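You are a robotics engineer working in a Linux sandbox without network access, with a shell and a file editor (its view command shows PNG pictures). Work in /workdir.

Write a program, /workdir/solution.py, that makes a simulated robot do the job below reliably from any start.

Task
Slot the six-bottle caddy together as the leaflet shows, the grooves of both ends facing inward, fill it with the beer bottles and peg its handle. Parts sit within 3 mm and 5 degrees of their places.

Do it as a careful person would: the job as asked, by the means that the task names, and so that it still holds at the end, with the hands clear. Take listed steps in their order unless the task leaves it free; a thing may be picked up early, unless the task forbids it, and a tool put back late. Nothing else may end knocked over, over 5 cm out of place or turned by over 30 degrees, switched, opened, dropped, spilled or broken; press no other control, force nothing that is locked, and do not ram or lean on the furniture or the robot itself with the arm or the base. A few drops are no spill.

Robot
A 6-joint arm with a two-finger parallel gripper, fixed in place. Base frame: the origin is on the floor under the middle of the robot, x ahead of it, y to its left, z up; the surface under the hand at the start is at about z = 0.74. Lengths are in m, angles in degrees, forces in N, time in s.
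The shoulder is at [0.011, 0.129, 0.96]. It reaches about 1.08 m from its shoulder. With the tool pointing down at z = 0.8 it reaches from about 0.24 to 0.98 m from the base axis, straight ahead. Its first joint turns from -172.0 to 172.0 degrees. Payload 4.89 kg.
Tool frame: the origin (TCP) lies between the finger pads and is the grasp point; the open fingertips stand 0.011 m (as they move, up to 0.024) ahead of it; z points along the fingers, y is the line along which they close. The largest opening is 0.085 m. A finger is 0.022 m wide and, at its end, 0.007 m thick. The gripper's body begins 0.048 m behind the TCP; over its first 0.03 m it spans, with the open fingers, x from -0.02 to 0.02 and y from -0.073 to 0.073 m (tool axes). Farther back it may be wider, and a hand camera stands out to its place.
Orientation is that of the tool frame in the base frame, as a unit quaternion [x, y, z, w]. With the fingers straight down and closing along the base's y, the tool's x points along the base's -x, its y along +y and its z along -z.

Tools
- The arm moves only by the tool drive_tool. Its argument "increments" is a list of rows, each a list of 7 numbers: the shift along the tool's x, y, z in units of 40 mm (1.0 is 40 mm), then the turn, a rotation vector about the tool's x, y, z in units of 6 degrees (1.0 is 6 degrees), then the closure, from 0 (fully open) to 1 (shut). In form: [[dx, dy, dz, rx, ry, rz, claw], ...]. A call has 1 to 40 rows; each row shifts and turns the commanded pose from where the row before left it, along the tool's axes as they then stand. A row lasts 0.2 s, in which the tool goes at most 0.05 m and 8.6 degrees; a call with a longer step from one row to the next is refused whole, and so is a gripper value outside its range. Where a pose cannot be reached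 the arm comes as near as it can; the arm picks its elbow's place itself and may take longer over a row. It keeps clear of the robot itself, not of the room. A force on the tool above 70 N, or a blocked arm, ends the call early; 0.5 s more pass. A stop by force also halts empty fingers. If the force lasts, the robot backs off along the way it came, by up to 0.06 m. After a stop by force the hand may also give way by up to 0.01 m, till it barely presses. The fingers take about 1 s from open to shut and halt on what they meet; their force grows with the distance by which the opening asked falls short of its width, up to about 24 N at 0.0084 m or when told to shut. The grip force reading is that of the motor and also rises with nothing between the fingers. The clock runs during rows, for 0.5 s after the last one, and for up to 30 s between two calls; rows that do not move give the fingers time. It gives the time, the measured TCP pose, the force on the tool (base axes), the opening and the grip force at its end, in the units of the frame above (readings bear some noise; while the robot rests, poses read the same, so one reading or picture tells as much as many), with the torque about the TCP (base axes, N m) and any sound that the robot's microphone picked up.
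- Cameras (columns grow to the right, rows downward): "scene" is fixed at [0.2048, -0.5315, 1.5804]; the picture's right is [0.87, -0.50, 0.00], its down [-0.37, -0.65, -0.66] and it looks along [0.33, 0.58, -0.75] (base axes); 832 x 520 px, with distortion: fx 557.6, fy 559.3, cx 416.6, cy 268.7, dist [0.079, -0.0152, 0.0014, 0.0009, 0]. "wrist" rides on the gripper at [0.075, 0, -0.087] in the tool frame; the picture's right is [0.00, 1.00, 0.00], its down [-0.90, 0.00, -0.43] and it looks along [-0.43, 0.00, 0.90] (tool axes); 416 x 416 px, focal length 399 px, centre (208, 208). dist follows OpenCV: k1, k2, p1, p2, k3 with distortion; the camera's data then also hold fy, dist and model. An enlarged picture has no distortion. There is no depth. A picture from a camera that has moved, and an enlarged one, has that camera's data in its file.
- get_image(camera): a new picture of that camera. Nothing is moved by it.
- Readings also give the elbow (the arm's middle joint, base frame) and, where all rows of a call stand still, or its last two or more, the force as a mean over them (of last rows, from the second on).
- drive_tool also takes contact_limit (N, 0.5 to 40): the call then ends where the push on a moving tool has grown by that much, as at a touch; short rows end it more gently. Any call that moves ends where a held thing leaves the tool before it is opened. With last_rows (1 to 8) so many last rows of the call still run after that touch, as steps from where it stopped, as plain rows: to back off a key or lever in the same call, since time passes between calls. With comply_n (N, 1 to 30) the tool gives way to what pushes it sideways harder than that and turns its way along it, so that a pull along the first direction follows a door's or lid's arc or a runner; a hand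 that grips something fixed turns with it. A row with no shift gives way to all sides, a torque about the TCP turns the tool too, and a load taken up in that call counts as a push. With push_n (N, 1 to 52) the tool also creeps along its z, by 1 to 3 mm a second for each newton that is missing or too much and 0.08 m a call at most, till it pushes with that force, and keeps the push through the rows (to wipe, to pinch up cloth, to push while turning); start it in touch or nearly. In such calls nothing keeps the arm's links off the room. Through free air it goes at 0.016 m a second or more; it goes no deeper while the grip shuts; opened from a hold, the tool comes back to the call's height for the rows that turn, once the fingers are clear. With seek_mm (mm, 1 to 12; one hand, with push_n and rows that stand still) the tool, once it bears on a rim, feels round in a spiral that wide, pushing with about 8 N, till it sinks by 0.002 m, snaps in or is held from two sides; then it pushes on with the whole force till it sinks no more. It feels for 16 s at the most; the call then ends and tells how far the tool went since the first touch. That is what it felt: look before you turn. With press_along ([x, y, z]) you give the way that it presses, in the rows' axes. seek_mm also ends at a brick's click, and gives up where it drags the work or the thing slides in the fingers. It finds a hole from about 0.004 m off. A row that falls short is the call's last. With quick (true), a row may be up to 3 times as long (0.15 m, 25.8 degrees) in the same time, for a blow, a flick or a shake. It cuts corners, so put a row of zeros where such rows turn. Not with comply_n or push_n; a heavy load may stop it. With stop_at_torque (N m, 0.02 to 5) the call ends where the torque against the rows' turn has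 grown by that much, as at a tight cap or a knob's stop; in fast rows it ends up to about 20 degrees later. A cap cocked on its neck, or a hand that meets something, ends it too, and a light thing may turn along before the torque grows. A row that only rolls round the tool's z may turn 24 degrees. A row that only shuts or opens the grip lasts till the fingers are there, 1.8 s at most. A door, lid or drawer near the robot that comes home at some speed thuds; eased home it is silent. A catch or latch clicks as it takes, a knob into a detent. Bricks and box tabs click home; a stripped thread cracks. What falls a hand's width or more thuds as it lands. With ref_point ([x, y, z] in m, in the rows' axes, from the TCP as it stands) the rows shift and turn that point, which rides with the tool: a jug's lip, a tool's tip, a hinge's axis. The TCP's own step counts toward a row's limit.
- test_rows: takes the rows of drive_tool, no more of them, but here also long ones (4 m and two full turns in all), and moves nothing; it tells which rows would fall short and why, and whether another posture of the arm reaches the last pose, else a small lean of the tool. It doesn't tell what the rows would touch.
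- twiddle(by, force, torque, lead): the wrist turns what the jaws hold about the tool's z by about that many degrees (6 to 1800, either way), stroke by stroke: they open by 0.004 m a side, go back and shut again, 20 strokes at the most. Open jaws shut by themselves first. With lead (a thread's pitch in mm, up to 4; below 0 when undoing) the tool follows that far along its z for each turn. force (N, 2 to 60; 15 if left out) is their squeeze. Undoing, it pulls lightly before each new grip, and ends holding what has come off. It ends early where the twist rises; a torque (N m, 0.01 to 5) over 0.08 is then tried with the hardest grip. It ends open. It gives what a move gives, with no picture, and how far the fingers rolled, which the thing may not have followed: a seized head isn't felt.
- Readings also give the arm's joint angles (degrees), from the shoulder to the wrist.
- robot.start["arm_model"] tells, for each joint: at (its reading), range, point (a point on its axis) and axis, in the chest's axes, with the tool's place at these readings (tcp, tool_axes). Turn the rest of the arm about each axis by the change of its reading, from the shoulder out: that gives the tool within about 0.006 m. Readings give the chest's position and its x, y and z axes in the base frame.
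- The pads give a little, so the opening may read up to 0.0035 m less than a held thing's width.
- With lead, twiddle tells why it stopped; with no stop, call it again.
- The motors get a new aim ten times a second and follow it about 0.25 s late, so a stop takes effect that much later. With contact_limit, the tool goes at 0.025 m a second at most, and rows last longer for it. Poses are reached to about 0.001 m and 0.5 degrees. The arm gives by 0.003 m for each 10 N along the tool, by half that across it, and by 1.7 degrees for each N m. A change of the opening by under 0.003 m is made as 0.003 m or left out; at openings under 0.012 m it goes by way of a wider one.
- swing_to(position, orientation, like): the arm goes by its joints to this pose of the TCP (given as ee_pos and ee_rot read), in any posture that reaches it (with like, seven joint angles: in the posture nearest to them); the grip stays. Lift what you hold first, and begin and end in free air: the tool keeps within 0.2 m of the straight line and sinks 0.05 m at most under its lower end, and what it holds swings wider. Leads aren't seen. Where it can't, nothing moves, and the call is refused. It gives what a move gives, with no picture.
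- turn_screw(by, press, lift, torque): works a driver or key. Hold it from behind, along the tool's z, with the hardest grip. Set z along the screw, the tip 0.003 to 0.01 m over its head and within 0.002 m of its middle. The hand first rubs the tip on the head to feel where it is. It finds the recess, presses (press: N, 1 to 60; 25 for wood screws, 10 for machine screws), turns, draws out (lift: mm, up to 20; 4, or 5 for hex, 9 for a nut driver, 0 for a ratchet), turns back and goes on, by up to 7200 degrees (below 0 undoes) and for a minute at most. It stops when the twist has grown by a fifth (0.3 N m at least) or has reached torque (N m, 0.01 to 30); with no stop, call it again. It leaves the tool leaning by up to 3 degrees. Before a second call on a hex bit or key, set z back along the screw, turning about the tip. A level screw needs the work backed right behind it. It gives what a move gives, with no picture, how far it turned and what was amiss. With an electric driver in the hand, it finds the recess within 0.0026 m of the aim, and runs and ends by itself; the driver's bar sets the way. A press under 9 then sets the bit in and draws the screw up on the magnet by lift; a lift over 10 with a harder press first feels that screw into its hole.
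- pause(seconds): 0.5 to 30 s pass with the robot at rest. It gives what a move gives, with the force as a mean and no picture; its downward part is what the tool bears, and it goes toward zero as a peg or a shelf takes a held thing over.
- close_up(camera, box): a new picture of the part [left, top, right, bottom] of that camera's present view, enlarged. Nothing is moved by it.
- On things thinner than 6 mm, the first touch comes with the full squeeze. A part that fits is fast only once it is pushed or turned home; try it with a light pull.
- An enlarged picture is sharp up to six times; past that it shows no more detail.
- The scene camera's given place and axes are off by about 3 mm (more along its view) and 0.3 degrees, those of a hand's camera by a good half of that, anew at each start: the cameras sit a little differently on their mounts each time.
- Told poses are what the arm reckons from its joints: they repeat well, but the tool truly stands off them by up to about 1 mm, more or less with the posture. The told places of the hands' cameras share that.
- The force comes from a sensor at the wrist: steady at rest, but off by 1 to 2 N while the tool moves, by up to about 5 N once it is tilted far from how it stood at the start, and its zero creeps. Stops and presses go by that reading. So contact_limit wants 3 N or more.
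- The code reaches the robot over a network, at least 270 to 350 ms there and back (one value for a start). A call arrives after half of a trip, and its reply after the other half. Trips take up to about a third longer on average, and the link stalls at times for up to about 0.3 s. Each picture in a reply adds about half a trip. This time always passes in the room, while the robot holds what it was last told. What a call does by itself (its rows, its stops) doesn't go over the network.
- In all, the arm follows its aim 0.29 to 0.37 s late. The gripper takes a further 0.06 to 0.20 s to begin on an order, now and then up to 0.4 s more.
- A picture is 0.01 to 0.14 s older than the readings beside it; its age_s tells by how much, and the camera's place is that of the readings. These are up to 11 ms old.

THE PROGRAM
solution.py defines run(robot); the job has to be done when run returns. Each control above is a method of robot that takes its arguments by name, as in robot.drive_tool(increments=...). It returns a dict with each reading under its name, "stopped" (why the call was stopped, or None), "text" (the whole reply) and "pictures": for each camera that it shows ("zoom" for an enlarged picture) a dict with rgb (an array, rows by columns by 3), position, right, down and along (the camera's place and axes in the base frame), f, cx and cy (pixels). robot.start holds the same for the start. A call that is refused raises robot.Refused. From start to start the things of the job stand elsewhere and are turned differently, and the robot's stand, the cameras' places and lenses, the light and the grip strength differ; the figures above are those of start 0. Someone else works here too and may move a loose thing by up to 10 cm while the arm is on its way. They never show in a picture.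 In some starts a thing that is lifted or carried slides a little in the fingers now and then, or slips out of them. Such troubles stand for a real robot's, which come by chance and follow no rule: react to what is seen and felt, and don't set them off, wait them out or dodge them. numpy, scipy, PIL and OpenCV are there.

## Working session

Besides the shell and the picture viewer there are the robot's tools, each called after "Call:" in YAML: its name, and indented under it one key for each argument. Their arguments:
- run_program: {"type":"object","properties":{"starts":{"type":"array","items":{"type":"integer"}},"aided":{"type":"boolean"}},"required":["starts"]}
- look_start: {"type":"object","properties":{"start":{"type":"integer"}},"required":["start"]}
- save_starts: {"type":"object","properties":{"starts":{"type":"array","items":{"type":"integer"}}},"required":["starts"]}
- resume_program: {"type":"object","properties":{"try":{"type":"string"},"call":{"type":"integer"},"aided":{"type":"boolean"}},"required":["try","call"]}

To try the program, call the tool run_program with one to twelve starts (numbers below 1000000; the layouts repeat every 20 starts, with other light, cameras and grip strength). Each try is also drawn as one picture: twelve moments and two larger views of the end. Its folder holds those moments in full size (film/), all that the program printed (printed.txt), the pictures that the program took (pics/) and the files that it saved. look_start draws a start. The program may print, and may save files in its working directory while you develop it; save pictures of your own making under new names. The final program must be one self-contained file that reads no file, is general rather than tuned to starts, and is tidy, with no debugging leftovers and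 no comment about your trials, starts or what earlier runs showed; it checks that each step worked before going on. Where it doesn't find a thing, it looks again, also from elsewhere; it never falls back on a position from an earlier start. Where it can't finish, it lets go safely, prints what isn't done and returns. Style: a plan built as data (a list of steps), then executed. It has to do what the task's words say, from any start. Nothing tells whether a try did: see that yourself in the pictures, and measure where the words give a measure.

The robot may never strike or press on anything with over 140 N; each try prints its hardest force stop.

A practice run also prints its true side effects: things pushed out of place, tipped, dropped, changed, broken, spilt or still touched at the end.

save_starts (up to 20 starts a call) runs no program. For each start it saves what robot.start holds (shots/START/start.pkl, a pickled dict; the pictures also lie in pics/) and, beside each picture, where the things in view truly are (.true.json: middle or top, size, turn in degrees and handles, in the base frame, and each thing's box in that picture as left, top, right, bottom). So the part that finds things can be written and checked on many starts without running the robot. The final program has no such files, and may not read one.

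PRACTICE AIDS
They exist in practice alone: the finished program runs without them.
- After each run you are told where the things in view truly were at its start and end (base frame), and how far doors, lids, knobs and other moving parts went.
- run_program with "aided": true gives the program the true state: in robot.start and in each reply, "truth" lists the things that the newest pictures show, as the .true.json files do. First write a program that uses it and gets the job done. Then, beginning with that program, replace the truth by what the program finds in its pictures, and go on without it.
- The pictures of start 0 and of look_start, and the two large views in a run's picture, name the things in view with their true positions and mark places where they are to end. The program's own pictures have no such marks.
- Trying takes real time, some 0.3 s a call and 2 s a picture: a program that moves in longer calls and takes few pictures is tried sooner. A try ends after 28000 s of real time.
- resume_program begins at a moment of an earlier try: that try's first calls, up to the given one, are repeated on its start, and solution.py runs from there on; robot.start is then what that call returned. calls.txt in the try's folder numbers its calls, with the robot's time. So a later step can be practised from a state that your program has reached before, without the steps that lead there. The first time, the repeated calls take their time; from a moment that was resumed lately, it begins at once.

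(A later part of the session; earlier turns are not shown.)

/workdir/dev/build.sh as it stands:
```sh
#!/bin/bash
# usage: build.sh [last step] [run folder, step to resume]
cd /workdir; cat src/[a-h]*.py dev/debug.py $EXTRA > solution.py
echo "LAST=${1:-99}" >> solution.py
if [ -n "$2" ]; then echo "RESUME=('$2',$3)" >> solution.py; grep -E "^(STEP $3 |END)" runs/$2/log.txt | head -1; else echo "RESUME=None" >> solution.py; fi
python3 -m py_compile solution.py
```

```bash
cd /workdir; cat src/g2_job.py src/h_plan.py
```

```text
# ---------------------------------------------------------------- fitting a part

DOWNWARD, FORWARD = np.array([0.0, 0.0, -1.0]), np.array([1.0, 0.0, 0.0])
STANDOFF, LEAD_IN, HOVER, FREE = 45.0, 17.0, 5.0, np.inf


class Guesses:
    """Where an opening may truly be, as shifts and turns of the seat, narrowed down by tries that missed."""

    def __init__(self, tips, way, play):
        rng = np.random.default_rng(0)
        scatter = rng.normal(size=(600, 4)) * rng.choice([0.45, 0.9], size=(600, 1))
        scatter[0] = 0
        scale = np.where(np.isfinite(play), np.clip(np.array(play) / 0.55, 1, 3), 0)
        self.tips, self.play = tips, play
        self.offsets = np.column_stack([scatter[:, :3] * scale, scatter[:, 3:] * 0.2 * way])
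        self.places = np.array([apply(motion(v), tips) for v in self.offsets])
        self.weights = np.ones(len(scatter))

    def fits(self, place, tips=slice(None)):
        return np.all(np.abs(self.places - place)[:, tips] < self.play, axis=(1, 2))

    def best(self):
        if np.all(self.weights == 1):
            return np.eye(4)
        return motion(self.offsets[np.argmax([self.weights @ self.fits(place) for place in self.places])])

    def missed(self, T, blamed):
        place = apply(T, self.tips)
        self.weights = self.weights * np.where(self.fits(place), 0.2, np.where(self.fits(place, blamed), 0.4, 0.99))


class Fitting:
    """Brings the held part along a straight way to its seat on a base; left is how far it still has to go."""

    def __init__(self, site, base, seat, way, start=None):
        self.site, self.arm, self.base, self.seat, self.way = site, site.arm, base, seat, way
        self.part, self.felt = site.load[0], np.eye(4)
        self.start = self.left() if start is None else start

    def goal(self, left=0.0):
        return along(self.base.pose @ self.seat @ self.felt, *(-self.way * left))

    def direction(self):
        return self.goal()[:3, :3] @ self.way

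    def miss(self, left=0.0):
        """Where each leading corner of the part is from its place, in the seat's axes."""
        tips = self.part.kind.tips
        return apply(inverse(self.goal(left)) @ self.arm.pose @ self.site.load[1], tips) - tips

    def left(self):
        return -self.miss().mean(0) @ self.way

    def sight(self):
        self.site.sight(self.site.floor, *([] if self.base is self.site.floor else [(self.base, AT_REST)]))

    def back_out(self, left):
        if self.left() < left - 1:
            self.site.shift(self.direction() * (self.left() - left), 3)

    def align(self, left, play):
        """Brings the part in line with its seat, that far short of it.

        The arm leaves out small steps and lands a little off its aim, anew each time. So each
        correction goes by way of a larger step, and later ones only nudge the aim.
        """
        arm, tips, shifts, turns = self.arm, self.part.kind.tips, 0, 0
        for attempt in range(12):
            allowed = np.clip(0.35 * np.array(play), 0.18, 1.0) * (1.3 + 0.1 * attempt)
            miss, place = self.miss(left), arm.pose @ self.site.load[1]
            tilt = vector(inverse(self.goal()) @ place)[3:]
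            twisted = np.abs(tilt).max() > 0.45 or np.any(np.abs(miss - miss.mean(0)) > 0.8 * allowed)
            if not twisted and np.all(np.abs(miss) <= allowed):
                return
            turns += twisted
            change = -np.r_[miss.mean(0) / (1 + shifts), tilt * twisted / np.clip(turns, 1, 3)]
            shifts = min(shifts + 1, 2) if np.linalg.norm(miss.mean(0)) < 2 else 0
            pivot = self.goal()
            pivot[:3, 3] = apply(place, tips).mean(0)
            detour = np.r_[1.3 * (self.way == 0) - 2 * self.way, self.way * twisted]
            tool, aside = (about_frame(pivot, change + extra) @ arm.pose for extra in (0, detour))
            self.site.check(arm.drive(between(arm.pose, aside, 4, 1.5) + [aside, tool, tool]))
            if twisted:
                arm.look(apply(place, tips))

    def feel(self, level, give):
        """Steps past an edge that is met that far from the seat; gives the corners that bear on it, if any."""
        arm, direction = self.arm, self.direction()
        force, torque = arm.force, arm.torque
        for left in np.arange(level - 3, max(level - 10 - give, 0), -6):
            self.site.shift(direction * max(1.5, self.left() - left), 5)
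            twist = (arm.torque - torque) @ arm.pose[:3, 1] * (len(self.part.kind.tips) > 1)
            if (force - arm.force) @ direction > 2.5 or abs(twist) > 0.1:
                levers = apply(self.part.pose, self.part.kind.tips) - arm.pose[:3, 3]
                blamed = np.flatnonzero(np.cross(direction, levers) @ arm.pose[:3, 1] * twist > 0)
                return list(blamed if len(blamed) else range(len(levers)))
        return []

    def slide_in(self, level):
        """Slides the part round on the edge that it bears on; tells whether it sank past it."""
        way = self.direction() @ self.arm.pose[:3, :3]
        self.site.check(self.arm.drive([self.arm.pose] * 2, push_n=8, seek_mm=3, press_along=[*map(float, way)]))
        log('  seek', self.left(), self.miss(), self.arm.reply['text'][:500])
        return self.left() < level - 3

    def thread(self, level, play, give=0, sliding=False):
        """Gets the part past an edge that it meets that far from its seat and that leaves it this play.

        The edge may give way by so much; on a flat one the part can be slid about.
        """
        guesses = Guesses(self.part.kind.tips, self.way, play)
        if self.left() > level + LEAD_IN + 3:
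            self.advance(level + HOVER, slack=12)
            if self.left() > level + HOVER + 2.5:
                lower = shifted(self.part.pose, self.direction() * (self.left() - level))
                self.site.gripped = inverse(self.arm.pose) @ lower
                self.site.shift(self.direction() * -HOVER, 3)
        for _ in range(9):
            self.sight()
            self.felt = guesses.best()
            self.align(level + HOVER, play)
            tried = inverse(self.base.pose @ self.seat) @ self.part.pose
            blamed = self.feel(level, give)
            if not blamed or sliding and self.slide_in(level):
                return
            guesses.missed(tried, blamed)
            self.back_out(level + HOVER)
        raise Trouble(f"the {self.part.kind.name} does not go in")

    def advance(self, left, past=0.0, limit=4.0, slack=3.0):
        """Moves the part straight on till it is that far from its seat, or up to past farther till it meets something.

        After a light touch it goes on as long as it gets farther; it may end short by the slack.
        """
        before = np.inf
        while left + 2.5 < self.left() < before - 1.5 or past and before == np.inf:
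            start, before, slow = self.arm.pose, self.left(), max(left, 3)
            marks = np.r_[np.linspace(before, slow, int(max(before - slow, 0) / 4) + 2)[1:],
                          np.arange(slow - 1.5, left - past - 0.1, -1.5)]
            path = [shifted(start, self.direction() * (before - mark)) for mark in marks if mark < before]
            self.site.check(self.arm.drive(path, contact_limit=limit))
        if self.left() > left + slack:
            raise Trouble(f"the {self.part.kind.name} caught on its way")


def withdrawn(T, way, left):
    """The pose from which a part still has that far to go to T: straight down, or along its own way."""
    return shifted(T, -left * (way if way is DOWNWARD else T[:3, :3] @ way))


def centred(hold, planned):
    """The hold once the pads have centred the part and turned it parallel to them."""
    change = vector(hold @ inverse(planned))
    return motion(change * [1, 0, 1, 0, 1, 0]) @ planned


class Job(Site):
    """The kinds of step that the plan is made of."""

    fitting = None

    def stances(self, part, poses, grip, way, lefts, clearance=0.8):
        """Those poses of a part at which the hand fits, and along the way that leads to them; the roomiest first."""
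        kind, found = part.kind, []
        for T in poses:
            tools = [withdrawn(T, way, left) @ grip for left in np.linspace(*lefts, 6)]
            if skeleton(tools[0]) is not None:
                coming = [along(tools[0], z=-share * STANDOFF) for share in (0, 0.5, 1)]
                gap = min(self.room.gaps(coming, kind.opening, but=[part], most=8).min(),
                          self.room.gaps(tools, kind.width, but=[part], most=8).min())
                if gap > clearance:
                    found.append((abs(roll(tools[0])) / 60 - gap, T))
        return [T for _, T in sorted(found, key=first)]

    def choose(self, kind, grips, seats, way, lefts):
        """A part of that kind, put in the pose to think of it in, and a grip for which every move is possible."""
        parts = [part for part in self.spare(kind) if part.base is None] or self.spare(kind)
        parts.sort(key=lambda part: -np.linalg.norm(part.pose[:2, 3]))
        for clearance, grip, part in product((0.8, -1), grips, parts):
            starts = self.stances(part, kind.turned(part.pose), grip, DOWNWARD, (0, kind.lift), clearance)[:2]
            ends = self.stances(part, seats, grip, way, lefts, clearance)[:2] if starts else ()
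            for start, end in product(starts, ends):
                if self.room.route(shifted(start @ grip, UP * kind.lift), withdrawn(end, way, lefts[1]) @ grip,
                                   kind.width, (part, inverse(grip))):
                    part.pose = start
                    return part, grip
        raise Awkward(f"no way to bring the {kind.name} to its place", parts[0])

    def take(self, part, grip, sigmas=FLAT):
        """Looks at the part from close by and shuts the fingers on it."""
        arm, kind = self.arm, part.kind

        def look():
            fit = fit_pose([arm.look()], kind.shape, part.pose, sigmas, self.room.bodies(part, *self.trays))
            if fit.support() < 0.5:
                raise Missing(f"the {kind.name} is not where it was", part)
            part.pose = fit.pose

        if abs(arm.width - kind.opening) > 3:
            arm.grip(kind.opening)
        self.go(along(part.pose @ grip, z=-STANDOFF))
        if part.base in self.trays:
            self.sight(part.base)
        look()
        if arm.move(part.pose @ grip, 5, contact_limit=6) and arm.move(part.pose @ grip, 3, contact_limit=6):
            raise Missing(f"the fingers met something at the {kind.name}", part)
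        look()
        arm.grip(0)
        if abs(arm.width - kind.width) > 3.5:
            raise Missing(f"the fingers missed the {kind.name}", part)
        self.gripped = centred(inverse(arm.pose) @ part.pose, inverse(grip))
        self.load = part, self.gripped

    def pick(self, part, grip):
        """Takes a part and draws it out of its tray."""
        self.take(part, grip)
        part.base = None
        self.shift((part.pose[:3, 2] if part.pose[2, 2] > 0.9 else UP) * part.kind.lift, 4)

    def let_go(self):
        part, self.load, self.fitting, self.backdrop = self.load[0], None, None, None
        self.arm.grip(part.kind.opening)
        self.arm.move(along(self.arm.pose, z=-STANDOFF), 8)

    def show(self, hover):
        """Holds the part up over that tool pose, turned broadside to the scene camera, and measures the hold.

        A picture of that place without the part, the backdrop, later tells the part's edges from all others.
        """
        (part, hold), eye = self.load, np.array(self.arm.scene["position"]) * 1000
        caddy = np.concatenate([apply(thing.pose, thing.shape.skin) for thing in (self.floor, *self.built())])
        rise = max(caddy[:, 2].max() + 20 - apply(hover @ hold, part.shape.skin)[:, 2].min(), 10)
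        tool = raised(hover, hover[2, 3] + rise)
        middle = pose(*apply(tool @ hold, part.shape.skin).mean(0))
        poses = {turn: about_frame(middle, [0, 0, 0, 0, 0, turn]) @ tool for turn in range(-80, 81, 20)}
        if not self.backdrop:
            sweep = [apply(T @ hold, part.shape.skin) for T in (hover, *poses.values())]
            self.backdrop = self.arm.look_from_afar(np.concatenate([caddy, *sweep]))

        def worth(turn):
            T = poses[turn]
            seen = 1 - hidden(apply(T @ hold, part.shape.skin), eye, robot_bodies(T, self.arm.width), 0).mean()
            facing = 1 if part.kind.is_round() else abs(T[:3, 1] @ unit((eye - middle[:3, 3]) * [1, 1, 0]))
            return seen * min(facing, 0.75) - abs(turn) / 600

        if next(self.tour((poses[turn] for turn in sorted(poses, key=worth, reverse=True)), 5), None) is not None:
            self.sight(self.floor, broadside=True)

    def bring(self, kind, base, seats, way, lefts):
        """Takes a part, unless one is held, and brings it to where its way into one of the seats begins."""
        if not self.load:
            self.pick(*self.choose(kind, kind.grips, [base.pose @ seat for seat in seats], way, lefts))
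        part, hold = self.load
        ends = self.stances(part, [base.pose @ seat for seat in seats], inverse(hold), way, lefts, -6)
        if not ends:
            raise Trouble(f"no room for the hand at the place of the {kind.name}")
        fitting = Fitting(self, base, inverse(base.pose) @ ends[0], way, lefts[1])
        self.show(fitting.goal(fitting.start) @ inverse(hold))
        self.go(fitting.goal(fitting.start) @ inverse(self.load[1]))
        self.fitting = fitting
        return fitting

    def lower(self, kind, base, seats, gates):
        """Lowers a part of that kind to one of the seats, past the gates: (distance from the seat, play) pairs."""
        fitting = self.bring(kind, base, seats, DOWNWARD, (0, gates[0][0] + LEAD_IN))
        for gate in gates:
            fitting.thread(*gate)
        fitting.advance(0, 8, kind.push, np.clip(gates[-1][0] / 2, 4, 10))
        part, seat = fitting.part, base.pose @ fitting.seat
        self.let_go()
        part.pose = seat @ pose(*(inverse(seat) @ part.pose)[:2, 3])
        part.base, part.seat = self.floor, inverse(self.floor.pose) @ seat
        self.make_sure(part)

    def make_sure(self, part):
        """Checks that a part that was let go sits in its place."""
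        seen = self.sight(self.floor, (part, AT_REST))[0] > 0.4 or self.confirm(part, [part.pose], AT_REST, AT_REST)
        miss = vector(inverse(self.floor.pose @ part.seat) @ part.pose)
        log('  placed', miss, 'floor', vector(self.floor.pose))
        good = seen and np.linalg.norm(miss[:3]) < 3 and np.linalg.norm(miss[3:]) < 5
        part.base = self.floor if good else None
        if not good:
            text = f"the {part.kind.name} does not sit in its place"
            raise Trouble(text) if seen else Missing(text, part)

    def place(self, kind, seat, gates):
        self.lower(kind, self.floor, kind.turned(seat), gates)

    def holes(self, T):
        """Where the holes of both ends are along a handle at T, the rear one first."""
        return np.sort([apply(inverse(T) @ end.pose, [0, 0, HOLE_Z])[0] for end in self.built(ENDS)])

    def start_handle(self, gate):
        """Pushes the handle through one end until it balances there; the end leans along with it."""
        seats = HANDLES.turned(pose(z=HOLE_Z + HANDLE_HEIGHT / 2))
        fitting = self.bring(HANDLES, self.floor, seats, FORWARD, (END_X, gate[0] + LEAD_IN))
        fitting.thread(*gate)
        fitting.advance(END_X, limit=5)
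        self.ends_lean = True
        for _ in range(4):
            fitting.sight()
            short = self.holes(fitting.part.pose)[0]
            if short < 1.5:
                break
            self.shift(fitting.direction() * short, 3, contact_limit=4)
        self.let_go()
        fitting.part.base, fitting.part.seat = self.floor, fitting.seat

    def retake(self, handle):
        """Takes the handle between the ends; it may have tipped in its hole and moved with that end."""
        seat = self.floor.pose @ handle.seat
        level = along(seat, x=(inverse(seat) @ handle.pose)[0, 3] - 4)
        for grip in SECOND_HOLDS:
            if self.stances(handle, [seat], grip, FORWARD, (0, END_X)) and self.stances(handle, [level], grip, DOWNWARD, (0, 0)):
                self.go(along(level @ grip, z=-STANDOFF))
                self.sight(self.floor)
                handle.pose = likeliest(self.views(self.floor, handle), HANDLE, level, (16, 1, 1, 0, 9, 1),
                                        (2, 0.7, 0.7, 0.5, 1, 1), self.room.bodies(handle),
                                        along(seat, -END_X, 0, -HANDLE_HEIGHT / 2)).pose
                self.sight(self.floor, (handle, (1, 0.5, 0.5, 0.5, 1, 1)))
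                log('  holes', self.holes(seat) - about(END_X), vector(inverse(self.floor.pose @ handle.seat) @ handle.pose))
                return self.take(handle, grip, (2, 0.5, 0.3, 0, 0.3, 0.5))
        raise Trouble("no room for the hand on the handle")

    def straighten(self, fitting):
        """Stands the ends upright, which lean along with the handle and stay so on the slats that they shift.

        The handle bears on the end that leans more and draws it back, and then lifts off both.
        """
        for _ in range(5):
            fitting.sight()
            leans = self.holes(fitting.goal()) - about(END_X)
            log('  holes', leans, fitting.miss())
            fitting.align(0, (2, 2, 2))
            if np.abs(leans).max() < 2.5:
                return
            k, home = np.abs(leans).argmax(), self.arm.pose
            side, ahead = 2 * k - 1, fitting.direction() * leans[k]
            bearing = about_frame(along(fitting.goal(), x=-side * END_X), [0, 0, 0, 0, 0.9 * side, 0]) @ home
            path = between(home, shifted(home, ahead), 4) + [shifted(bearing, ahead)] * 2
            path += between(path[-1], bearing, 3) + [bearing]
            self.check(self.arm.drive(path + [shifted(home, UP * z) for z in np.repeat([0, 1.2, 2.4, 0], 3)]))

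    def finish_handle(self, gate):
        """Pushes the handle on through the other end."""
        handle, = self.built(HANDLES)
        self.retake(handle)
        fitting = self.fitting = Fitting(self, self.floor, along(handle.seat, z=0.5), FORWARD)
        fitting.sight()
        if fitting.left() > gate[0] - 12:
            fitting.align(fitting.left(), (FREE, 1.5, 1.5))
            fitting.thread(*gate)
        fitting.advance(0, limit=5)
        self.straighten(Fitting(self, self.floor, handle.seat, FORWARD))
        self.let_go()
        self.sight(self.floor, (handle, (2, 0.5, 0.5, 0.2, 0.2, 0.2)))
        seat = self.floor.pose @ handle.seat
        log('  holes', self.holes(seat) - about(END_X), vector(inverse(seat) @ handle.pose))
        if np.abs(self.holes(seat) - about(END_X)).max() > 4.5 or np.linalg.norm((handle.pose - seat)[:3, 3]) > 2.3:
            raise Trouble("the handle and the ends do not sit in their places")

    def peg(self, outward, gate):
        """Sets a peg in the handle's hole at the far or the near end."""
        handle, = self.built(HANDLES)
        side = np.sign(handle.pose[:3, 0] @ self.floor.pose[:3, 0]) * outward
        seats = [pose(side * PEG_X, 0, 28, 90 * (1 + side) + yaw) for yaw in range(-75, 76, 25)]
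        self.lower(PEGS, handle, seats, [gate])

    def lay_out(self, peg):
        """Lays a peg that lies awkwardly on the free middle of its tray, with its head away from the robot."""
        middle = apply(peg.home[0].pose, [-1, 80, 7.5])
        rests = [T for yaw in (0, 40, -40, 80, -80) for T in PEGS.turned(pose(*middle, yaw) @ LYING @ pose(z=20))]
        self.pick(*self.choose(PEGS, SIDE_HOLDS, rests, DOWNWARD, (0, LEAD_IN)))
        hold = self.load[1]
        for rest in self.stances(peg, rests, inverse(hold), DOWNWARD, (0, LEAD_IN), -6)[:1]:
            self.go(shifted(rest, UP * LEAD_IN) @ inverse(hold))
        self.shift(DOWNWARD * (LEAD_IN + 1), 2, contact_limit=4)
        self.let_go()

    def recover(self, trouble):
        """Gets clear, back along the way in, and looks for what went missing."""
        arm, fitting, self.fitting = self.arm, self.fitting, None
        if self.load and self.load[0].base is self.floor:
            if fitting and fitting.left() < fitting.start - 4:
                self.shift(fitting.direction() * -3, 3)
                self.shift(fitting.direction() * (fitting.left() - fitting.start), 3, contact_limit=5)
            self.let_go()
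        elif self.load and fitting:
            fitting.back_out(fitting.start)
        elif not self.load:
            arm.grip(max(arm.width + 12, 30) if arm.asked == 0 else arm.asked)
            if self.room.gaps([arm.pose], arm.width)[0] < 10:
                arm.move(along(arm.pose, z=-STANDOFF), 5, contact_limit=10)
        if isinstance(trouble, Missing) and trouble.thing is self.floor:
            self.find_group(self.floor)
        elif isinstance(trouble, Missing) and trouble.thing.base is not self.floor:
            self.find_part(trouble.thing)
        elif isinstance(trouble, Awkward) and trouble.thing.kind is PEGS:
            self.lay_out(trouble.thing)

    def withdraw(self):
        """Sets down what is still held, where it came from, and takes the hand clear."""
        if self.load and self.load[0].base is None:
            part, hold = self.load
            tray, seat = part.home
            for _ in self.tour((along(T, z=part.kind.lift + 10) @ inverse(hold) for T in part.kind.turned(tray.pose @ seat)), 0):
                self.shift(DOWNWARD * (part.kind.lift + 12), 2, contact_limit=4)
                break
            else:
                return
        if self.load:
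            self.let_go()
        self.park()


# ---------------------------------------------------------------- the plan

# The leaflet stands behind the caddy and leans back; this wedge, placed by the caddy's floor, holds it.
LEAFLET = Shape().solid([(x, y, z) for y in about(230) for x, z in ((145, 0), (400, 0), (210, 250), (400, 250))])


def slats(kind, layer):
    return [(kind.name, Job.place, kind, pose(0, y, 28 * layer), [(SHOULDER - 28 * (layer - 1), (0.9, 0.55, FREE))])
            for y in about(GROOVE_Y)]


PLAN = [
    ("find the parts", Job.survey),
    *[("end", Job.place, ENDS, pose(x, 0, 0, yaw), [(TENON, (0.55, 0.9, FREE))]) for x, yaw in ((END_X, 180), (-END_X, 0))],
    *slats(MAPLE, 1), *slats(RED, 2), *slats(MAPLE, 3),
    ("long divider", Job.place, LONG, pose(0, 0, 60), [(END_TOP + 6, (3, FREE, FREE)), (6, (0.7, 0.5, FREE), 0, True)]),
    *[("short divider", Job.place, SHORT, pose(x, 0, 60, 90), [(84, (1.1, FREE, FREE)), (30, (0.75, 0.75, FREE))])
      for x in about(NOTCH_X)],
    *[("bottle", Job.place, BOTTLES, pose(x, y, 166), [(165, (3, 3, FREE)), (84, (2.5, 2.5, FREE)), (3, (1, 1, FREE))])
      for x in (2 * NOTCH_X, 0, -2 * NOTCH_X) for y in about(NOTCH_X)],
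    ("handle, first end", Job.start_handle, (END_X + 6 + HANDLE_HALF, (FREE, 0.7, 0.8), 8)),
    ("handle, second end", Job.finish_handle, (HANDLE_HALF - END_X + 6, (FREE, 0.7, 0.8), 8)),
    *[("peg", Job.peg, outward, (15.5, (0.55, 0.55, FREE))) for outward in (1, -1)],
]


def carry_out(job, action, arguments):
    """Tries a step a few times; gives what stood in its way, if it can't be done."""
    trouble = None
    for _ in range(7):
        try:
            if trouble:
                job.recover(trouble)
            return action(job, *arguments)
        except (Trouble, job.arm.robot.Refused) as new:
            trouble = new
    return trouble


def run(robot):
    job = Job(robot)
    for done, (_, action, *arguments) in enumerate(PLAN):
        trouble = carry_out(job, action, arguments)
        if trouble:
            print(f"Stopped: {trouble}. Not done: {', '.join(name for name, *_ in PLAN[done:])}.")
            break
    else:
        print("The caddy is built, filled and pegged.")
    try:
        job.recover(None)
        job.withdraw()
    except (Trouble, robot.Refused) as trouble:
        print(f"The hand could not withdraw: {trouble}.")
```

```bash
cd /workdir; cat dev/debug.py; cat dev/sum.sh; cat dev/taps.py; cat dev/seg.sh; ls runs; tail -3 solution.py; cat /tmp/sub.py
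```

```text
# ---- development wrapper
import pickle,sys,os,time,traceback,io
np.set_printoptions(precision=2,suppress=True,linewidth=200)
LOG=open('log.txt','w'); ORDER=open('order.txt','w'); FITS=open('fits.pkl','wb'); TRUTH=open('truth.pkl','wb')
def log(*a): print(*a,file=LOG,flush=True)
class Proxy:
    def __init__(s,r,n=0): s.r=r; s.n=n; s.start=r.start
    def __getattr__(s,k):
        f=getattr(s.r,k)
        if k=='Refused': return f
        def g(**kw):
            s.n+=1; out=f(**kw)
            for p in (out.get('pictures') or {}).values(): p['n']=s.n; ORDER.write(f'{s.n}\n'); ORDER.flush()
            if out.get('pictures') and out.get('truth'): pickle.dump((s.n,JOB[0].arm.pose if JOB else None,out['truth']),TRUTH); TRUTH.flush()
            if k=='drive_tool':
                rows=np.array(kw['increments']); o={a:b for a,b in kw.items() if a!='increments'}
                snd={a:b for a,b in out.items() if a not in KNOWN}
                log(f"   d{s.n} t{out['time']:.0f} r{len(rows)}",np.round(np.array(out['ee_pos'])*1000,1),'F',np.array(out['contact_force']),'M',np.array(out['wrist_torque'])+np.cross(Rotation.from_quat(out['ee_rot']).as_matrix()[:,2]*.142,out['contact_force']),'w%.1f'%(out['width']*1000),o or '',(out['stopped'] or '')[:60],snd or '',EXTRA(out))
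            return out
        return g
KNOWN={'stopped','text','time','ee_pos','ee_rot','contact_force','wrist_torque','width','grip_force','joint angles','elbow','chest position','chest axes','pictures','truth','mean force',"joints allow a turn about the tool's z of"}
EXTRA=lambda out:''
_print=print
_vinit=View.__init__
def vinit(s,p): _vinit(s,p); s.n=p.get('n',0)
View.__init__=vinit
_adjust=adjust
def adjust(sightings,bl,sigmas,reaches):
    t=time.time(); f=_adjust(sightings,bl,sigmas,reaches)
    recs=[]
    for v,sh,pl in sightings:
        a=visible_edges(v,sh,pl(f.values),[*bl,*[(s,at(f.values)) for w,s,at in sightings if w.rgb is v.rgb and at is not pl]]); recs.append((v.n,a[1].astype('f4')))
    inner=any(f.name in ('new_hold','scour') for f in traceback.extract_stack(limit=7))
    if not inner: pickle.dump(recs,FITS); FITS.flush()
    if len(reaches) and not QUIET and not inner and sys._getframe(2).f_code.co_name not in ('<genexpr>',) and sys._getframe(3).f_code.co_name not in ('<genexpr>','spot','slid'): log('  fit',sorted({v.n for v,*_ in sightings}),*[f.values[i:i+6] for i in range(6*(len(f.values)>12 or len(sightings)==2),len(f.values),6)],'sup',(f.agreed/(f.shown+3)),f.shown.astype(int),'%.1fs'%(time.time()-t))
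    return f
QUIET=False
def trace(cls,name,after):
    f=getattr(cls,name)
    def g(s,*a,**k):
        r=f(s,*a,**k); after(s,r,*a,**k); return r
    setattr(cls,name,g)
trace(Fitting,'feel',lambda s,r,level,*a:log('  feel',[int(i) for i in r],'level %.1f left %.1f'%(level,s.left()),'miss',s.miss().ravel(),'felt',vector(s.felt)))
trace(Fitting,'align',lambda s,r,left,*a:log('  align',s.arm.robot.n,s.miss(left).ravel()))
trace(Fitting,'advance',lambda s,r,left,*a,**k:log('  advance %.1f -> %.1f'%(left,s.left())))
trace(Job,'choose',lambda s,r,kind,grips,*a:log('  choose',r[0].pose[:3,3],'grip',[i for i,g in enumerate(grips) if g is r[1]],'roll',round(roll(r[0].pose@r[1]))))
NAMED={k:v for k,v in list(globals().items()) if isinstance(v,(Shape,Kind))}
def save(job,i,extra=None):
    nm={id(v):k for k,v in NAMED.items()}
    class P(pickle.Pickler):
        def persistent_id(s,o):
            if id(o) in nm: return nm[id(o)]
            if isinstance(o,Proxy): return 'robot'
            if isinstance(o,type) and o.__name__ in ('Job','Arm','Room','Thing','Shape','View','Fitting'): return o.__name__
    P(open(f'state{i}.pkl' if extra is None else f'{i}.pkl','wb')).dump((job,job.arm.robot.n if extra is None else extra))
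View.__getstate__=lambda s:{k:v for k,v in s.__dict__.items() if k not in ('tone','layers')}
def _setstate(s,d): s.__dict__.update(d); s.tone=cv2.GaussianBlur(np.sqrt(s.rgb.astype(np.float32)+8),(0,0),0.7); s.layers=[s.tone]
View.__setstate__=_setstate
_match=Site.match
def match(s,*a):
    save(s,f'match{a[2].n}',a); return _match(s,*a)
Site.match=match
JOB=[]
def restore(path,robot):
    class U(pickle.Unpickler):
        def persistent_load(s,k): return robot if k=='robot' else globals()[k]
    job,robot.n=U(open(path,'rb')).load(); job.__dict__.setdefault('backdrop',None); return job
_recover=Job.recover
def recover(s,e):
    if e:
        r=s.arm.robot; log('TROUBLE',r.n,repr(e)); print(STEP[0],r.n,e); save(s,f'trouble{r.n}',STEP[0])
        r.get_image(camera='wrist'); r.get_image(camera='scene')
    _recover(s,e)
Job.recover=recover
trace(Site,'new_hold',lambda s,r,n,f,b:r and log('  SLID' if travel(s.load[0].shape,s.gripped,s.load[1])>2.5 else '  rehold',n.n,'show'*b,vector(inverse(pose(z=14))@s.gripped@inverse(s.load[1])@pose(z=14))[[0,2,4]]))
STEP=[0]
def run(robot):
    robot=Proxy(robot); first=0
    if RESUME: job=restore(f'/workdir/runs/{RESUME[0]}/state{RESUME[1]}.pkl',robot); first=RESUME[1]
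    else: job=Job(robot)
    t0=time.time(); JOB.append(job)
    try:
        for i,(name,action,*args) in list(enumerate(PLAN))[first:LAST]:
            STEP[0]=i; save(job,i); log(f'STEP {i} {name} call {robot.n} real {time.time()-t0:.0f} cpu {time.process_time():.0f}')
            e=carry_out(job,action,args)
            if e: log('GAVE UP',repr(e)); print('gave up',i,e); break
        else: save(job,i+1); print('done')
        log(f'END call {robot.n} real {time.time()-t0:.0f} cpu {time.process_time():.0f}')
        job.recover(None); job.withdraw(); robot.get_image(camera='scene')
    except Exception as e:
        log('FAILED',traceback.format_exc()); print('step',STEP,repr(e))
#!/bin/bash
# usage: sum.sh prefix: one block per run
for d in /workdir/runs/$1*; do echo "== $(basename $d) $(grep -E '^(END)' $d/log.txt) taps $(grep -c 'feel \[[0-9]' $d/log.txt)"; awk '/^STEP/{s=$2} /^TROUBLE|^GAVE|^FAILED|SLID/{print "  " s, $0}' $d/log.txt | cut -c1-110 | head -${2:-8}; done
import re,glob,sys
for R in sorted(glob.glob(f'/workdir/runs/{sys.argv[1]}*')):
    L=open(R+'/log.txt').read().split('STEP ')[1:]
    print(R.split('/')[-1].ljust(14),' '.join('%2d'%len(re.findall(r'feel \[\d',s)) for s in L))
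print(' '*14,' '.join('%2d'%i for i in range(22)))
#!/bin/bash
# usage: seg.sh run n0 n1 [width]: compact log between two calls
awk -v a=$2 -v b=$3 '/^   d[0-9]+/{n=substr($1,2)+0} n>=a&&n<=b' /workdir/runs/$1*/log.txt | sed -E "s/^   d/d/; s/ t[0-9]+ / /; s/\{'contact_limit': ([0-9.]+)\}/<\1>/; s/stopped in row ([0-9]+): the force.*/STOP\1/; s/\[ +/[/g; s/ +\]/]/g; s/ +/ /g" | cut -c1-${4:-130}
030_start40
030_start42
030_start44
030_start53
031_start42
031_start44
031_start60
031_start61
031_start62
031_start63
031_start64
031_start65
031_start66
031_start67
031_start71
031_start73
        log('FAILED',traceback.format_exc()); print('step',STEP,repr(e))
LAST=10
RESUME=('031_start60',9)
def sub(f,a,b):
    f='/workdir/src/'+f if not f.startswith('/') else f
    s=open(f).read(); assert s.count(a)==1,(f,a,s.count(a)); open(f,'w').write(s.replace(a,b))
def cut(f,a,b,new):
    f='/workdir/src/'+f
    s=open(f).read(); i=s.index(a); j=s.index(b,i) if b else len(s); open(f,'w').write(s[:i]+new+s[j:])
```

Call:
resume_program:
  try: "031_start60"
  call: 251
  aided: true

```text
start 60: the program ran to its end; ended at 590 s after 35 calls; force stops 0; side effects: none; picture: runs/032_start60/film.png
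truly, at the start (base frame, m): caddy floor middle [0.628, 0.085, 0.749], turned -153.0 degrees; caddy end middle [0.632, 0.508, 0.854], turned -90.0 degrees; handle peg middle [0.591, -0.368, 0.762], turned 30.0 degrees; caddy end middle [0.632, -0.336, 0.854], turned 90.0 degrees; maple slat middle [0.614, 0.424, 0.765], turned 0.0 degrees; maple slat middle [0.614, 0.322, 0.765], turned 0.0 degrees; red slat middle [0.614, 0.458, 0.765], turned 0.0 degrees; red slat middle [0.614, 0.356, 0.765], turned 0.0 degrees; maple slat middle [0.614, 0.288, 0.765], turned 0.0 degrees; maple slat middle [0.614, 0.39, 0.765], turned 0.0 degrees; long divider middle [0.435, 0.39, 0.784], turned -90.0 degrees; short divider middle [0.479, 0.463, 0.781], turned -90.0 degrees; short divider middle [0.479, 0.317, 0.781], turned -90.0 degrees; small beer bottle middle [0.472, -0.192, 0.837], turned -150.0 degrees; small beer bottle middle [0.572, -0.192, 0.837], turned -125.0 degrees; small beer bottle middle [0.672, -0.192, 0.837], turned -100.0 degrees
truly, at the end (base frame, m): caddy floor middle [0.627, 0.085, 0.749], turned -153.0 degrees; caddy end middle [0.719, 0.132, 0.852], turned -153.0 degrees; handle peg middle [0.591, -0.368, 0.762], turned 30.0 degrees; caddy end middle [0.536, 0.039, 0.852], turned 27.0 degrees; maple slat middle [0.658, 0.027, 0.772], turned 27.0 degrees; maple slat middle [0.658, 0.027, 0.828], turned 27.0 degrees; red slat middle [0.658, 0.027, 0.8], turned 27.0 degrees; red slat middle [0.599, 0.144, 0.8], turned 27.0 degrees; maple slat middle [0.598, 0.145, 0.828], turned 27.0 degrees; maple slat middle [0.598, 0.145, 0.772], turned 27.0 degrees; long divider middle [0.627, 0.085, 0.785], turned -153.0 degrees; short divider middle [0.479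, 0.463, 0.781], turned -90.0 degrees; short divider middle [0.479, 0.317, 0.781], turned -90.0 degrees; small beer bottle middle [0.472, -0.192, 0.837], turned -150.0 degrees; small beer bottle middle [0.572, -0.192, 0.837], turned -125.0 degrees; small beer bottle middle [0.672, -0.192, 0.837], turned -100.0 degrees
done
```

```bash
cd /workdir; grep -vE "^  fit" runs/032_start60/log.txt | cut -c1-700 | tail -40
```

```text
   d260 t519 r5 [434.2 405.  831.6] F [ 1.1  0.2 -1.5] M [ 0.01  0.   -0.  ] w8.8    
   d262 t527 r31 [ 643.3   80.6 1052.7] F [ 0.6  0.9 -1.8] M [-0.01 -0.02  0.02] w8.8    
  rehold 263 show [ 0.04 -0.25 -0.08]
   d265 t532 r13 [ 642.4   91.6 1042.3] F [-0.2 -0.2 -1.2] M [-0.02  0.02 -0.01] w8.8    
   d268 t536 r6 [ 642.3   92.1 1030. ] F [-0.1  0.1 -1.2] M [-0.02  0.01  0.01] w8.8    
  align 269 [ 0.02 -0.24  0.51  0.02 -0.09 -0.09]
   d270 t538 r2 [ 642.4   92.2 1022. ] F [ 0.3  0.1 -0.6] M [0.   0.02 0.01] w8.8    
   d271 t540 r2 [ 642.1   92.3 1016. ] F [ 0.6 -0.5 -0.9] M [-0.   -0.    0.01] w8.8    
  feel [] level 209.0 left 200.1 miss [ -0.22  -0.02 200.39  -0.22   0.12 199.79] felt [0. 0. 0. 0. 0. 0.]
   d272 t549 r40 [643.7  93.9 860. ] F [-0.3  0.  -0.7] M [-0.04  0.05  0.  ] w8.8 {'contact_limit': 4.0}   
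   d273 t552 r8 [643.8  93.5 828.1] F [-0.1  0.3 -0.9] M [-0.07  0.21  0.03] w8.8 {'contact_limit': 4.0}   
  advance 11.0 -> 12.2
   d276 t555 r4 [642.4  92.1 827.9] F [ 0.9 -0.1 -1.2] M [-0.    0.    0.01] w8.8    
  align 276 [ 0.18 -0.15  0.22  0.18  0.21  0.82]
   d277 t556 r2 [643.2  92.  821.2] F [-1.2  0.6  2.7] M [0.05 0.11 0.04] w8.8    
  feel [0] level 6.0 left 4.7 miss [ 1.26 -0.62  3.84  1.25 -0.17  5.61] felt [0. 0. 0. 0. 0. 0.]
   d278 t574 r2 [640.9  92.6 816. ] F [-2.4 -2.5  8.6] M [-0.56  0.35 -0.17] w9.2 {'push_n': 8, 'seek_mm': 3, 'press_along': [0.017858999904649703, 0.0018783208962864502, 0.9998387510158906]}  {'the tool went since the first touch': [-0.0025, 0.0004, -0.0048]} 
  seek 0.3382078428114532 [[-3.61  0.45  3.96]
 [-3.75  1.24 -3.28]] time: 574.0
ee_pos: [0.6409, 0.0926, 0.816]
ee_rot: [-0.234, 0.972, -0.007, -0.014]
contact_force: [-2.4, -2.5, 8.6]
mean force: [0.2, 0.51, 6.44]
wrist_torque: [-0.18, -0.02, -0.17]
width: 0.0092
grip_force: 36.9
joint angles: [-3.6, 28.1, 0.0, 106.4, 133.1, 91.2, -30.7]
elbow: [0.2599, -0.006, 1.3351]
joints allow a turn about the tool's z of: [200.0, -140.0]
the tool went since the first touch: [-0.0025, 0.0004, -0.0048]
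chest position: [-0.0003, -0.0001, 0.9599]
chest axes: [[1.0, 0.0, 0.000
   d279 t576 r6 [640.9  92.9 816.1] F [0.  0.1 0.1] M [-0.06  0.04 -0.01] w8.8 {'contact_limit': 8} stopped in row 5: the force on the tool changed by as much a {'stopped in row 5': "the force on the tool changed by as much as was asked; the commanded pose now lies on the row's line, as far along as the tool got"} 
  advance 0.0 -> 0.5
   d280 t578 r1 [639.9  93.2 816.2] F [-0.2  0.6 -1. ] M [-0.02  0.03 -0.02] w26.0    
   d281 t580 r6 [641.5  94.5 861.1] F [ 0.6 -0.1 -1.1] M [-0.    0.02 -0.03] w26.0    
  placed [-1.05 -0.34 -0.1   0.   -0.    0.07] floor [628.4   85.79 758.33  -0.02  -0.01  26.71]
END call 283 real 77 cpu 4
   d284 t583 r1 [641.5  94.5 861.1] F [ 0.8 -0.2 -1. ] M [-0.01  0.   -0.03] w26.0    
   d285 t590 r30 [ 380.   248.9 1148.4] F [ 0.4  0.4 -1. ] M [-0.01 -0.01  0.01] w26.0    
```

```bash
cd /workdir; dev/build.sh 10 031_start63 9
```

```text
STEP 9 long divider call 246 real 443 cpu 31
```

Call:
resume_program:
  try: "031_start63"
  call: 246
  aided: true

```text
start 63: the program ran to its end; ended at 570 s after 46 calls; force stops 0; side effects: none; picture: runs/033_start63/film.png
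truly, at the start (base frame, m): caddy floor middle [0.653, 0.07, 0.749], turned -164.0 degrees; caddy end middle [0.704, 0.507, 0.854], turned -94.0 degrees; handle peg middle [0.572, -0.14, 0.766], turned 92.0 degrees; caddy end middle [0.688, -0.34, 0.854], turned 92.0 degrees; handle peg middle [0.672, -0.137, 0.766], turned 92.0 degrees; maple slat middle [0.68, 0.425, 0.765], turned -4.0 degrees; maple slat middle [0.673, 0.323, 0.765], turned -4.0 degrees; red slat middle [0.683, 0.458, 0.765], turned -4.0 degrees; red slat middle [0.675, 0.357, 0.765], turned -4.0 degrees; maple slat middle [0.67, 0.289, 0.765], turned -4.0 degrees; maple slat middle [0.678, 0.391, 0.765], turned -4.0 degrees; long divider middle [0.499, 0.403, 0.784], turned -94.0 degrees; short divider middle [0.548, 0.473, 0.781], turned -94.0 degrees; short divider middle [0.538, 0.327, 0.781], turned -94.0 degrees; small beer bottle middle [0.524, -0.201, 0.837], turned -148.0 degrees; small beer bottle middle [0.624, -0.198, 0.837], turned -123.0 degrees
truly, at the end (base frame, m): caddy floor middle [0.653, 0.07, 0.749], turned -164.0 degrees; caddy end middle [0.752, 0.099, 0.852], turned -164.0 degrees; handle peg middle [0.572, -0.14, 0.766], turned 92.0 degrees; caddy end middle [0.555, 0.042, 0.852], turned 16.0 degrees; handle peg middle [0.672, -0.137, 0.766], turned 92.0 degrees; maple slat middle [0.672, 0.007, 0.772], turned 16.0 degrees; maple slat middle [0.672, 0.007, 0.828], turned 16.0 degrees; red slat middle [0.672, 0.007, 0.8], turned 16.0 degrees; red slat middle [0.636, 0.133, 0.8], turned 16.0 degrees; maple slat middle [0.635, 0.134, 0.828], turned 16.0 degrees; maple slat middle [0.636, 0.134, 0.772], turned 16.0 degrees; long divider middle [0.654, 0.07,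 0.785], turned -164.0 degrees; short divider middle [0.548, 0.473, 0.781], turned -94.0 degrees; short divider middle [0.538, 0.327, 0.781], turned -94.0 degrees; small beer bottle middle [0.524, -0.201, 0.837], turned -148.0 degrees; small beer bottle middle [0.624, -0.198, 0.837], turned -123.0 degrees
done
```

```bash
cd /workdir; grep -E "^  (feel|seek|align|advance|placed)|^   d" runs/033_start63/log.txt | cut -c1-330 | tail -30
```

```text
   d263 t515 r6 [ 667.6   74.5 1031.9] F [0.  0.2 0.1] M [-0. -0.  0.] w8.7    
  align 263 [ 0.26  0.37 -0.25  0.26  0.56 -0.42]
   d264 t516 r2 [ 667.7   74.  1024.2] F [-0.1  0.4 -0.1] M [-0.   -0.02 -0.01] w8.7    
   d265 t517 r2 [ 667.6   74.1 1018.2] F [0.3 0.  0.2] M [-0.02 -0.01 -0.  ] w8.7    
  feel [] level 209.0 left 200.0 miss [  0.15  -0.02 200.05   0.15   0.18 199.88] felt [0. 0. 0. 0. 0. 0.]
   d266 t526 r40 [667.4  73.5 862.1] F [ 0.1  0.2 -0.1] M [-0.   -0.01 -0.02] w8.7 {'contact_limit': 4.0}   
   d267 t529 r8 [667.2  73.6 830.8] F [0.2 0.5 0.2] M [-0.01 -0.01 -0.01] w8.7 {'contact_limit': 4.0}   
  advance 11.0 -> 12.6
   d270 t532 r4 [667.   74.8 830.1] F [0.2 0.5 0.3] M [ 0.   -0.01 -0.01] w8.7    
   d272 t534 r4 [667.1  74.9 829.7] F [ 0.1  0.5 -0.2] M [-0.01 -0.   -0.02] w8.7    
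   d273 t536 r4 [667.6  75.  829.2] F [0.1 0.6 0. ] M [-0.   -0.02 -0.01] w8.7    
   d274 t538 r4 [666.7  74.9 829.7] F [ 0.5  0.2 -0.3] M [-0.   -0.01 -0.02] w8.7    
   d275 t540 r4 [666.9  74.1 829.6] F [0.2 0.6 0. ] M [-0.   -0.02 -0.02] w8.7    
   d276 t542 r4 [667.   75.2 829.2] F [-0.1  0.1  0.1] M [-0.02 -0.01 -0.02] w8.7    
   d277 t543 r4 [667.3  74.9 829.4] F [0.1 0.  0.1] M [-0.01 -0.02 -0.02] w8.7    
   d278 t545 r4 [667.7  74.  829.1] F [0.  0.3 0.2] M [-0.01 -0.01 -0.01] w8.7    
   d279 t547 r4 [666.9  73.9 829.9] F [0.4 0.4 0. ] M [-0.   -0.02 -0.02] w8.7    
   d280 t548 r4 [666.7  75.  829.4] F [ 0.3  0.5 -0.4] M [ 0.   -0.01 -0.01] w8.7    
   d281 t550 r4 [667.3  74.1 829.1] F [0.1 0.7 0.1] M [-0.   -0.   -0.02] w8.7    
  align 282 [ 0.1  -0.37 -0.37  0.09 -0.05  0.08]
   d283 t552 r2 [667.1  74.2 822.8] F [-0.7 -0.1  2.2] M [-0.02  0.04 -0.04] w8.7    
  feel [] level 6.0 left 4.3 miss [ 0.24 -0.56  3.84  0.23 -0.13  4.76] felt [0. 0. 0. 0. 0. 0.]
   d284 t554 r8 [666.5  73.9 820.8] F [-0.1  0.   0.4] M [-0.05  0.   -0.03] w8.7 {'contact_limit': 8} stopped in row 5: the force on the tool changed by as much a {'stopped in row 5': "the force on the tool changed by as much as was asked; the commanded pose now lies on the row's line, as far along as the tool got"} 
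  advance 0.0 -> 2.3
   d285 t556 r1 [667.5  74.2 821. ] F [-0.2  0.1  0.6] M [-0.02 -0.   -0.01] w26.1    
   d286 t558 r6 [666.3  74.1 866.1] F [0.3 0.4 0.7] M [-0.   -0.01 -0.03] w26.1    
  placed [-0.15 -0.64 -0.1   0.02 -0.    0.13] floor [652.93  70.8  758.66  -0.02   0.02  16.14]
   d289 t560 r1 [666.4  74.  866.1] F [0.2 0.4 0.5] M [-0.01 -0.02 -0.02] w26.1    
   d290 t563 r9 [666.6  73.9 911.2] F [0.2 0.5 0.8] M [-0.02 -0.01 -0.04] w26.1 {'contact_limit': 10}   
   d291 t570 r29 [ 381.5 -250.7 1149.1] F [0.5 0.3 0.8] M [-0.02 -0.01 -0.02] w26.1    
```

```bash
cd /workdir; dev/build.sh 99 031_start66 18; for r in 62 63 71 60; do grep -E "^STEP 1[89]" runs/031_start$r/log.txt; done
```

```text
STEP 18 handle, first end call 583 real 992 cpu 66
STEP 18 handle, first end call 622 real 1131 cpu 72
STEP 19 handle, second end call 734 real 1371 cpu 93
STEP 18 handle, first end call 865 real 1448 cpu 101
STEP 19 handle, second end call 901 real 1535 cpu 111
STEP 18 handle, first end call 739 real 1229 cpu 88
STEP 19 handle, second end call 771 real 1302 cpu 95
STEP 18 handle, first end call 979 real 1656 cpu 100
STEP 19 handle, second end call 1016 real 1747 cpu 111
```

```bash
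cd /workdir; rm -rf runs/030_* runs/032_* runs/033_*; dev/build.sh; tail -2 solution.py
```

```text
LAST=99
RESUME=None
```

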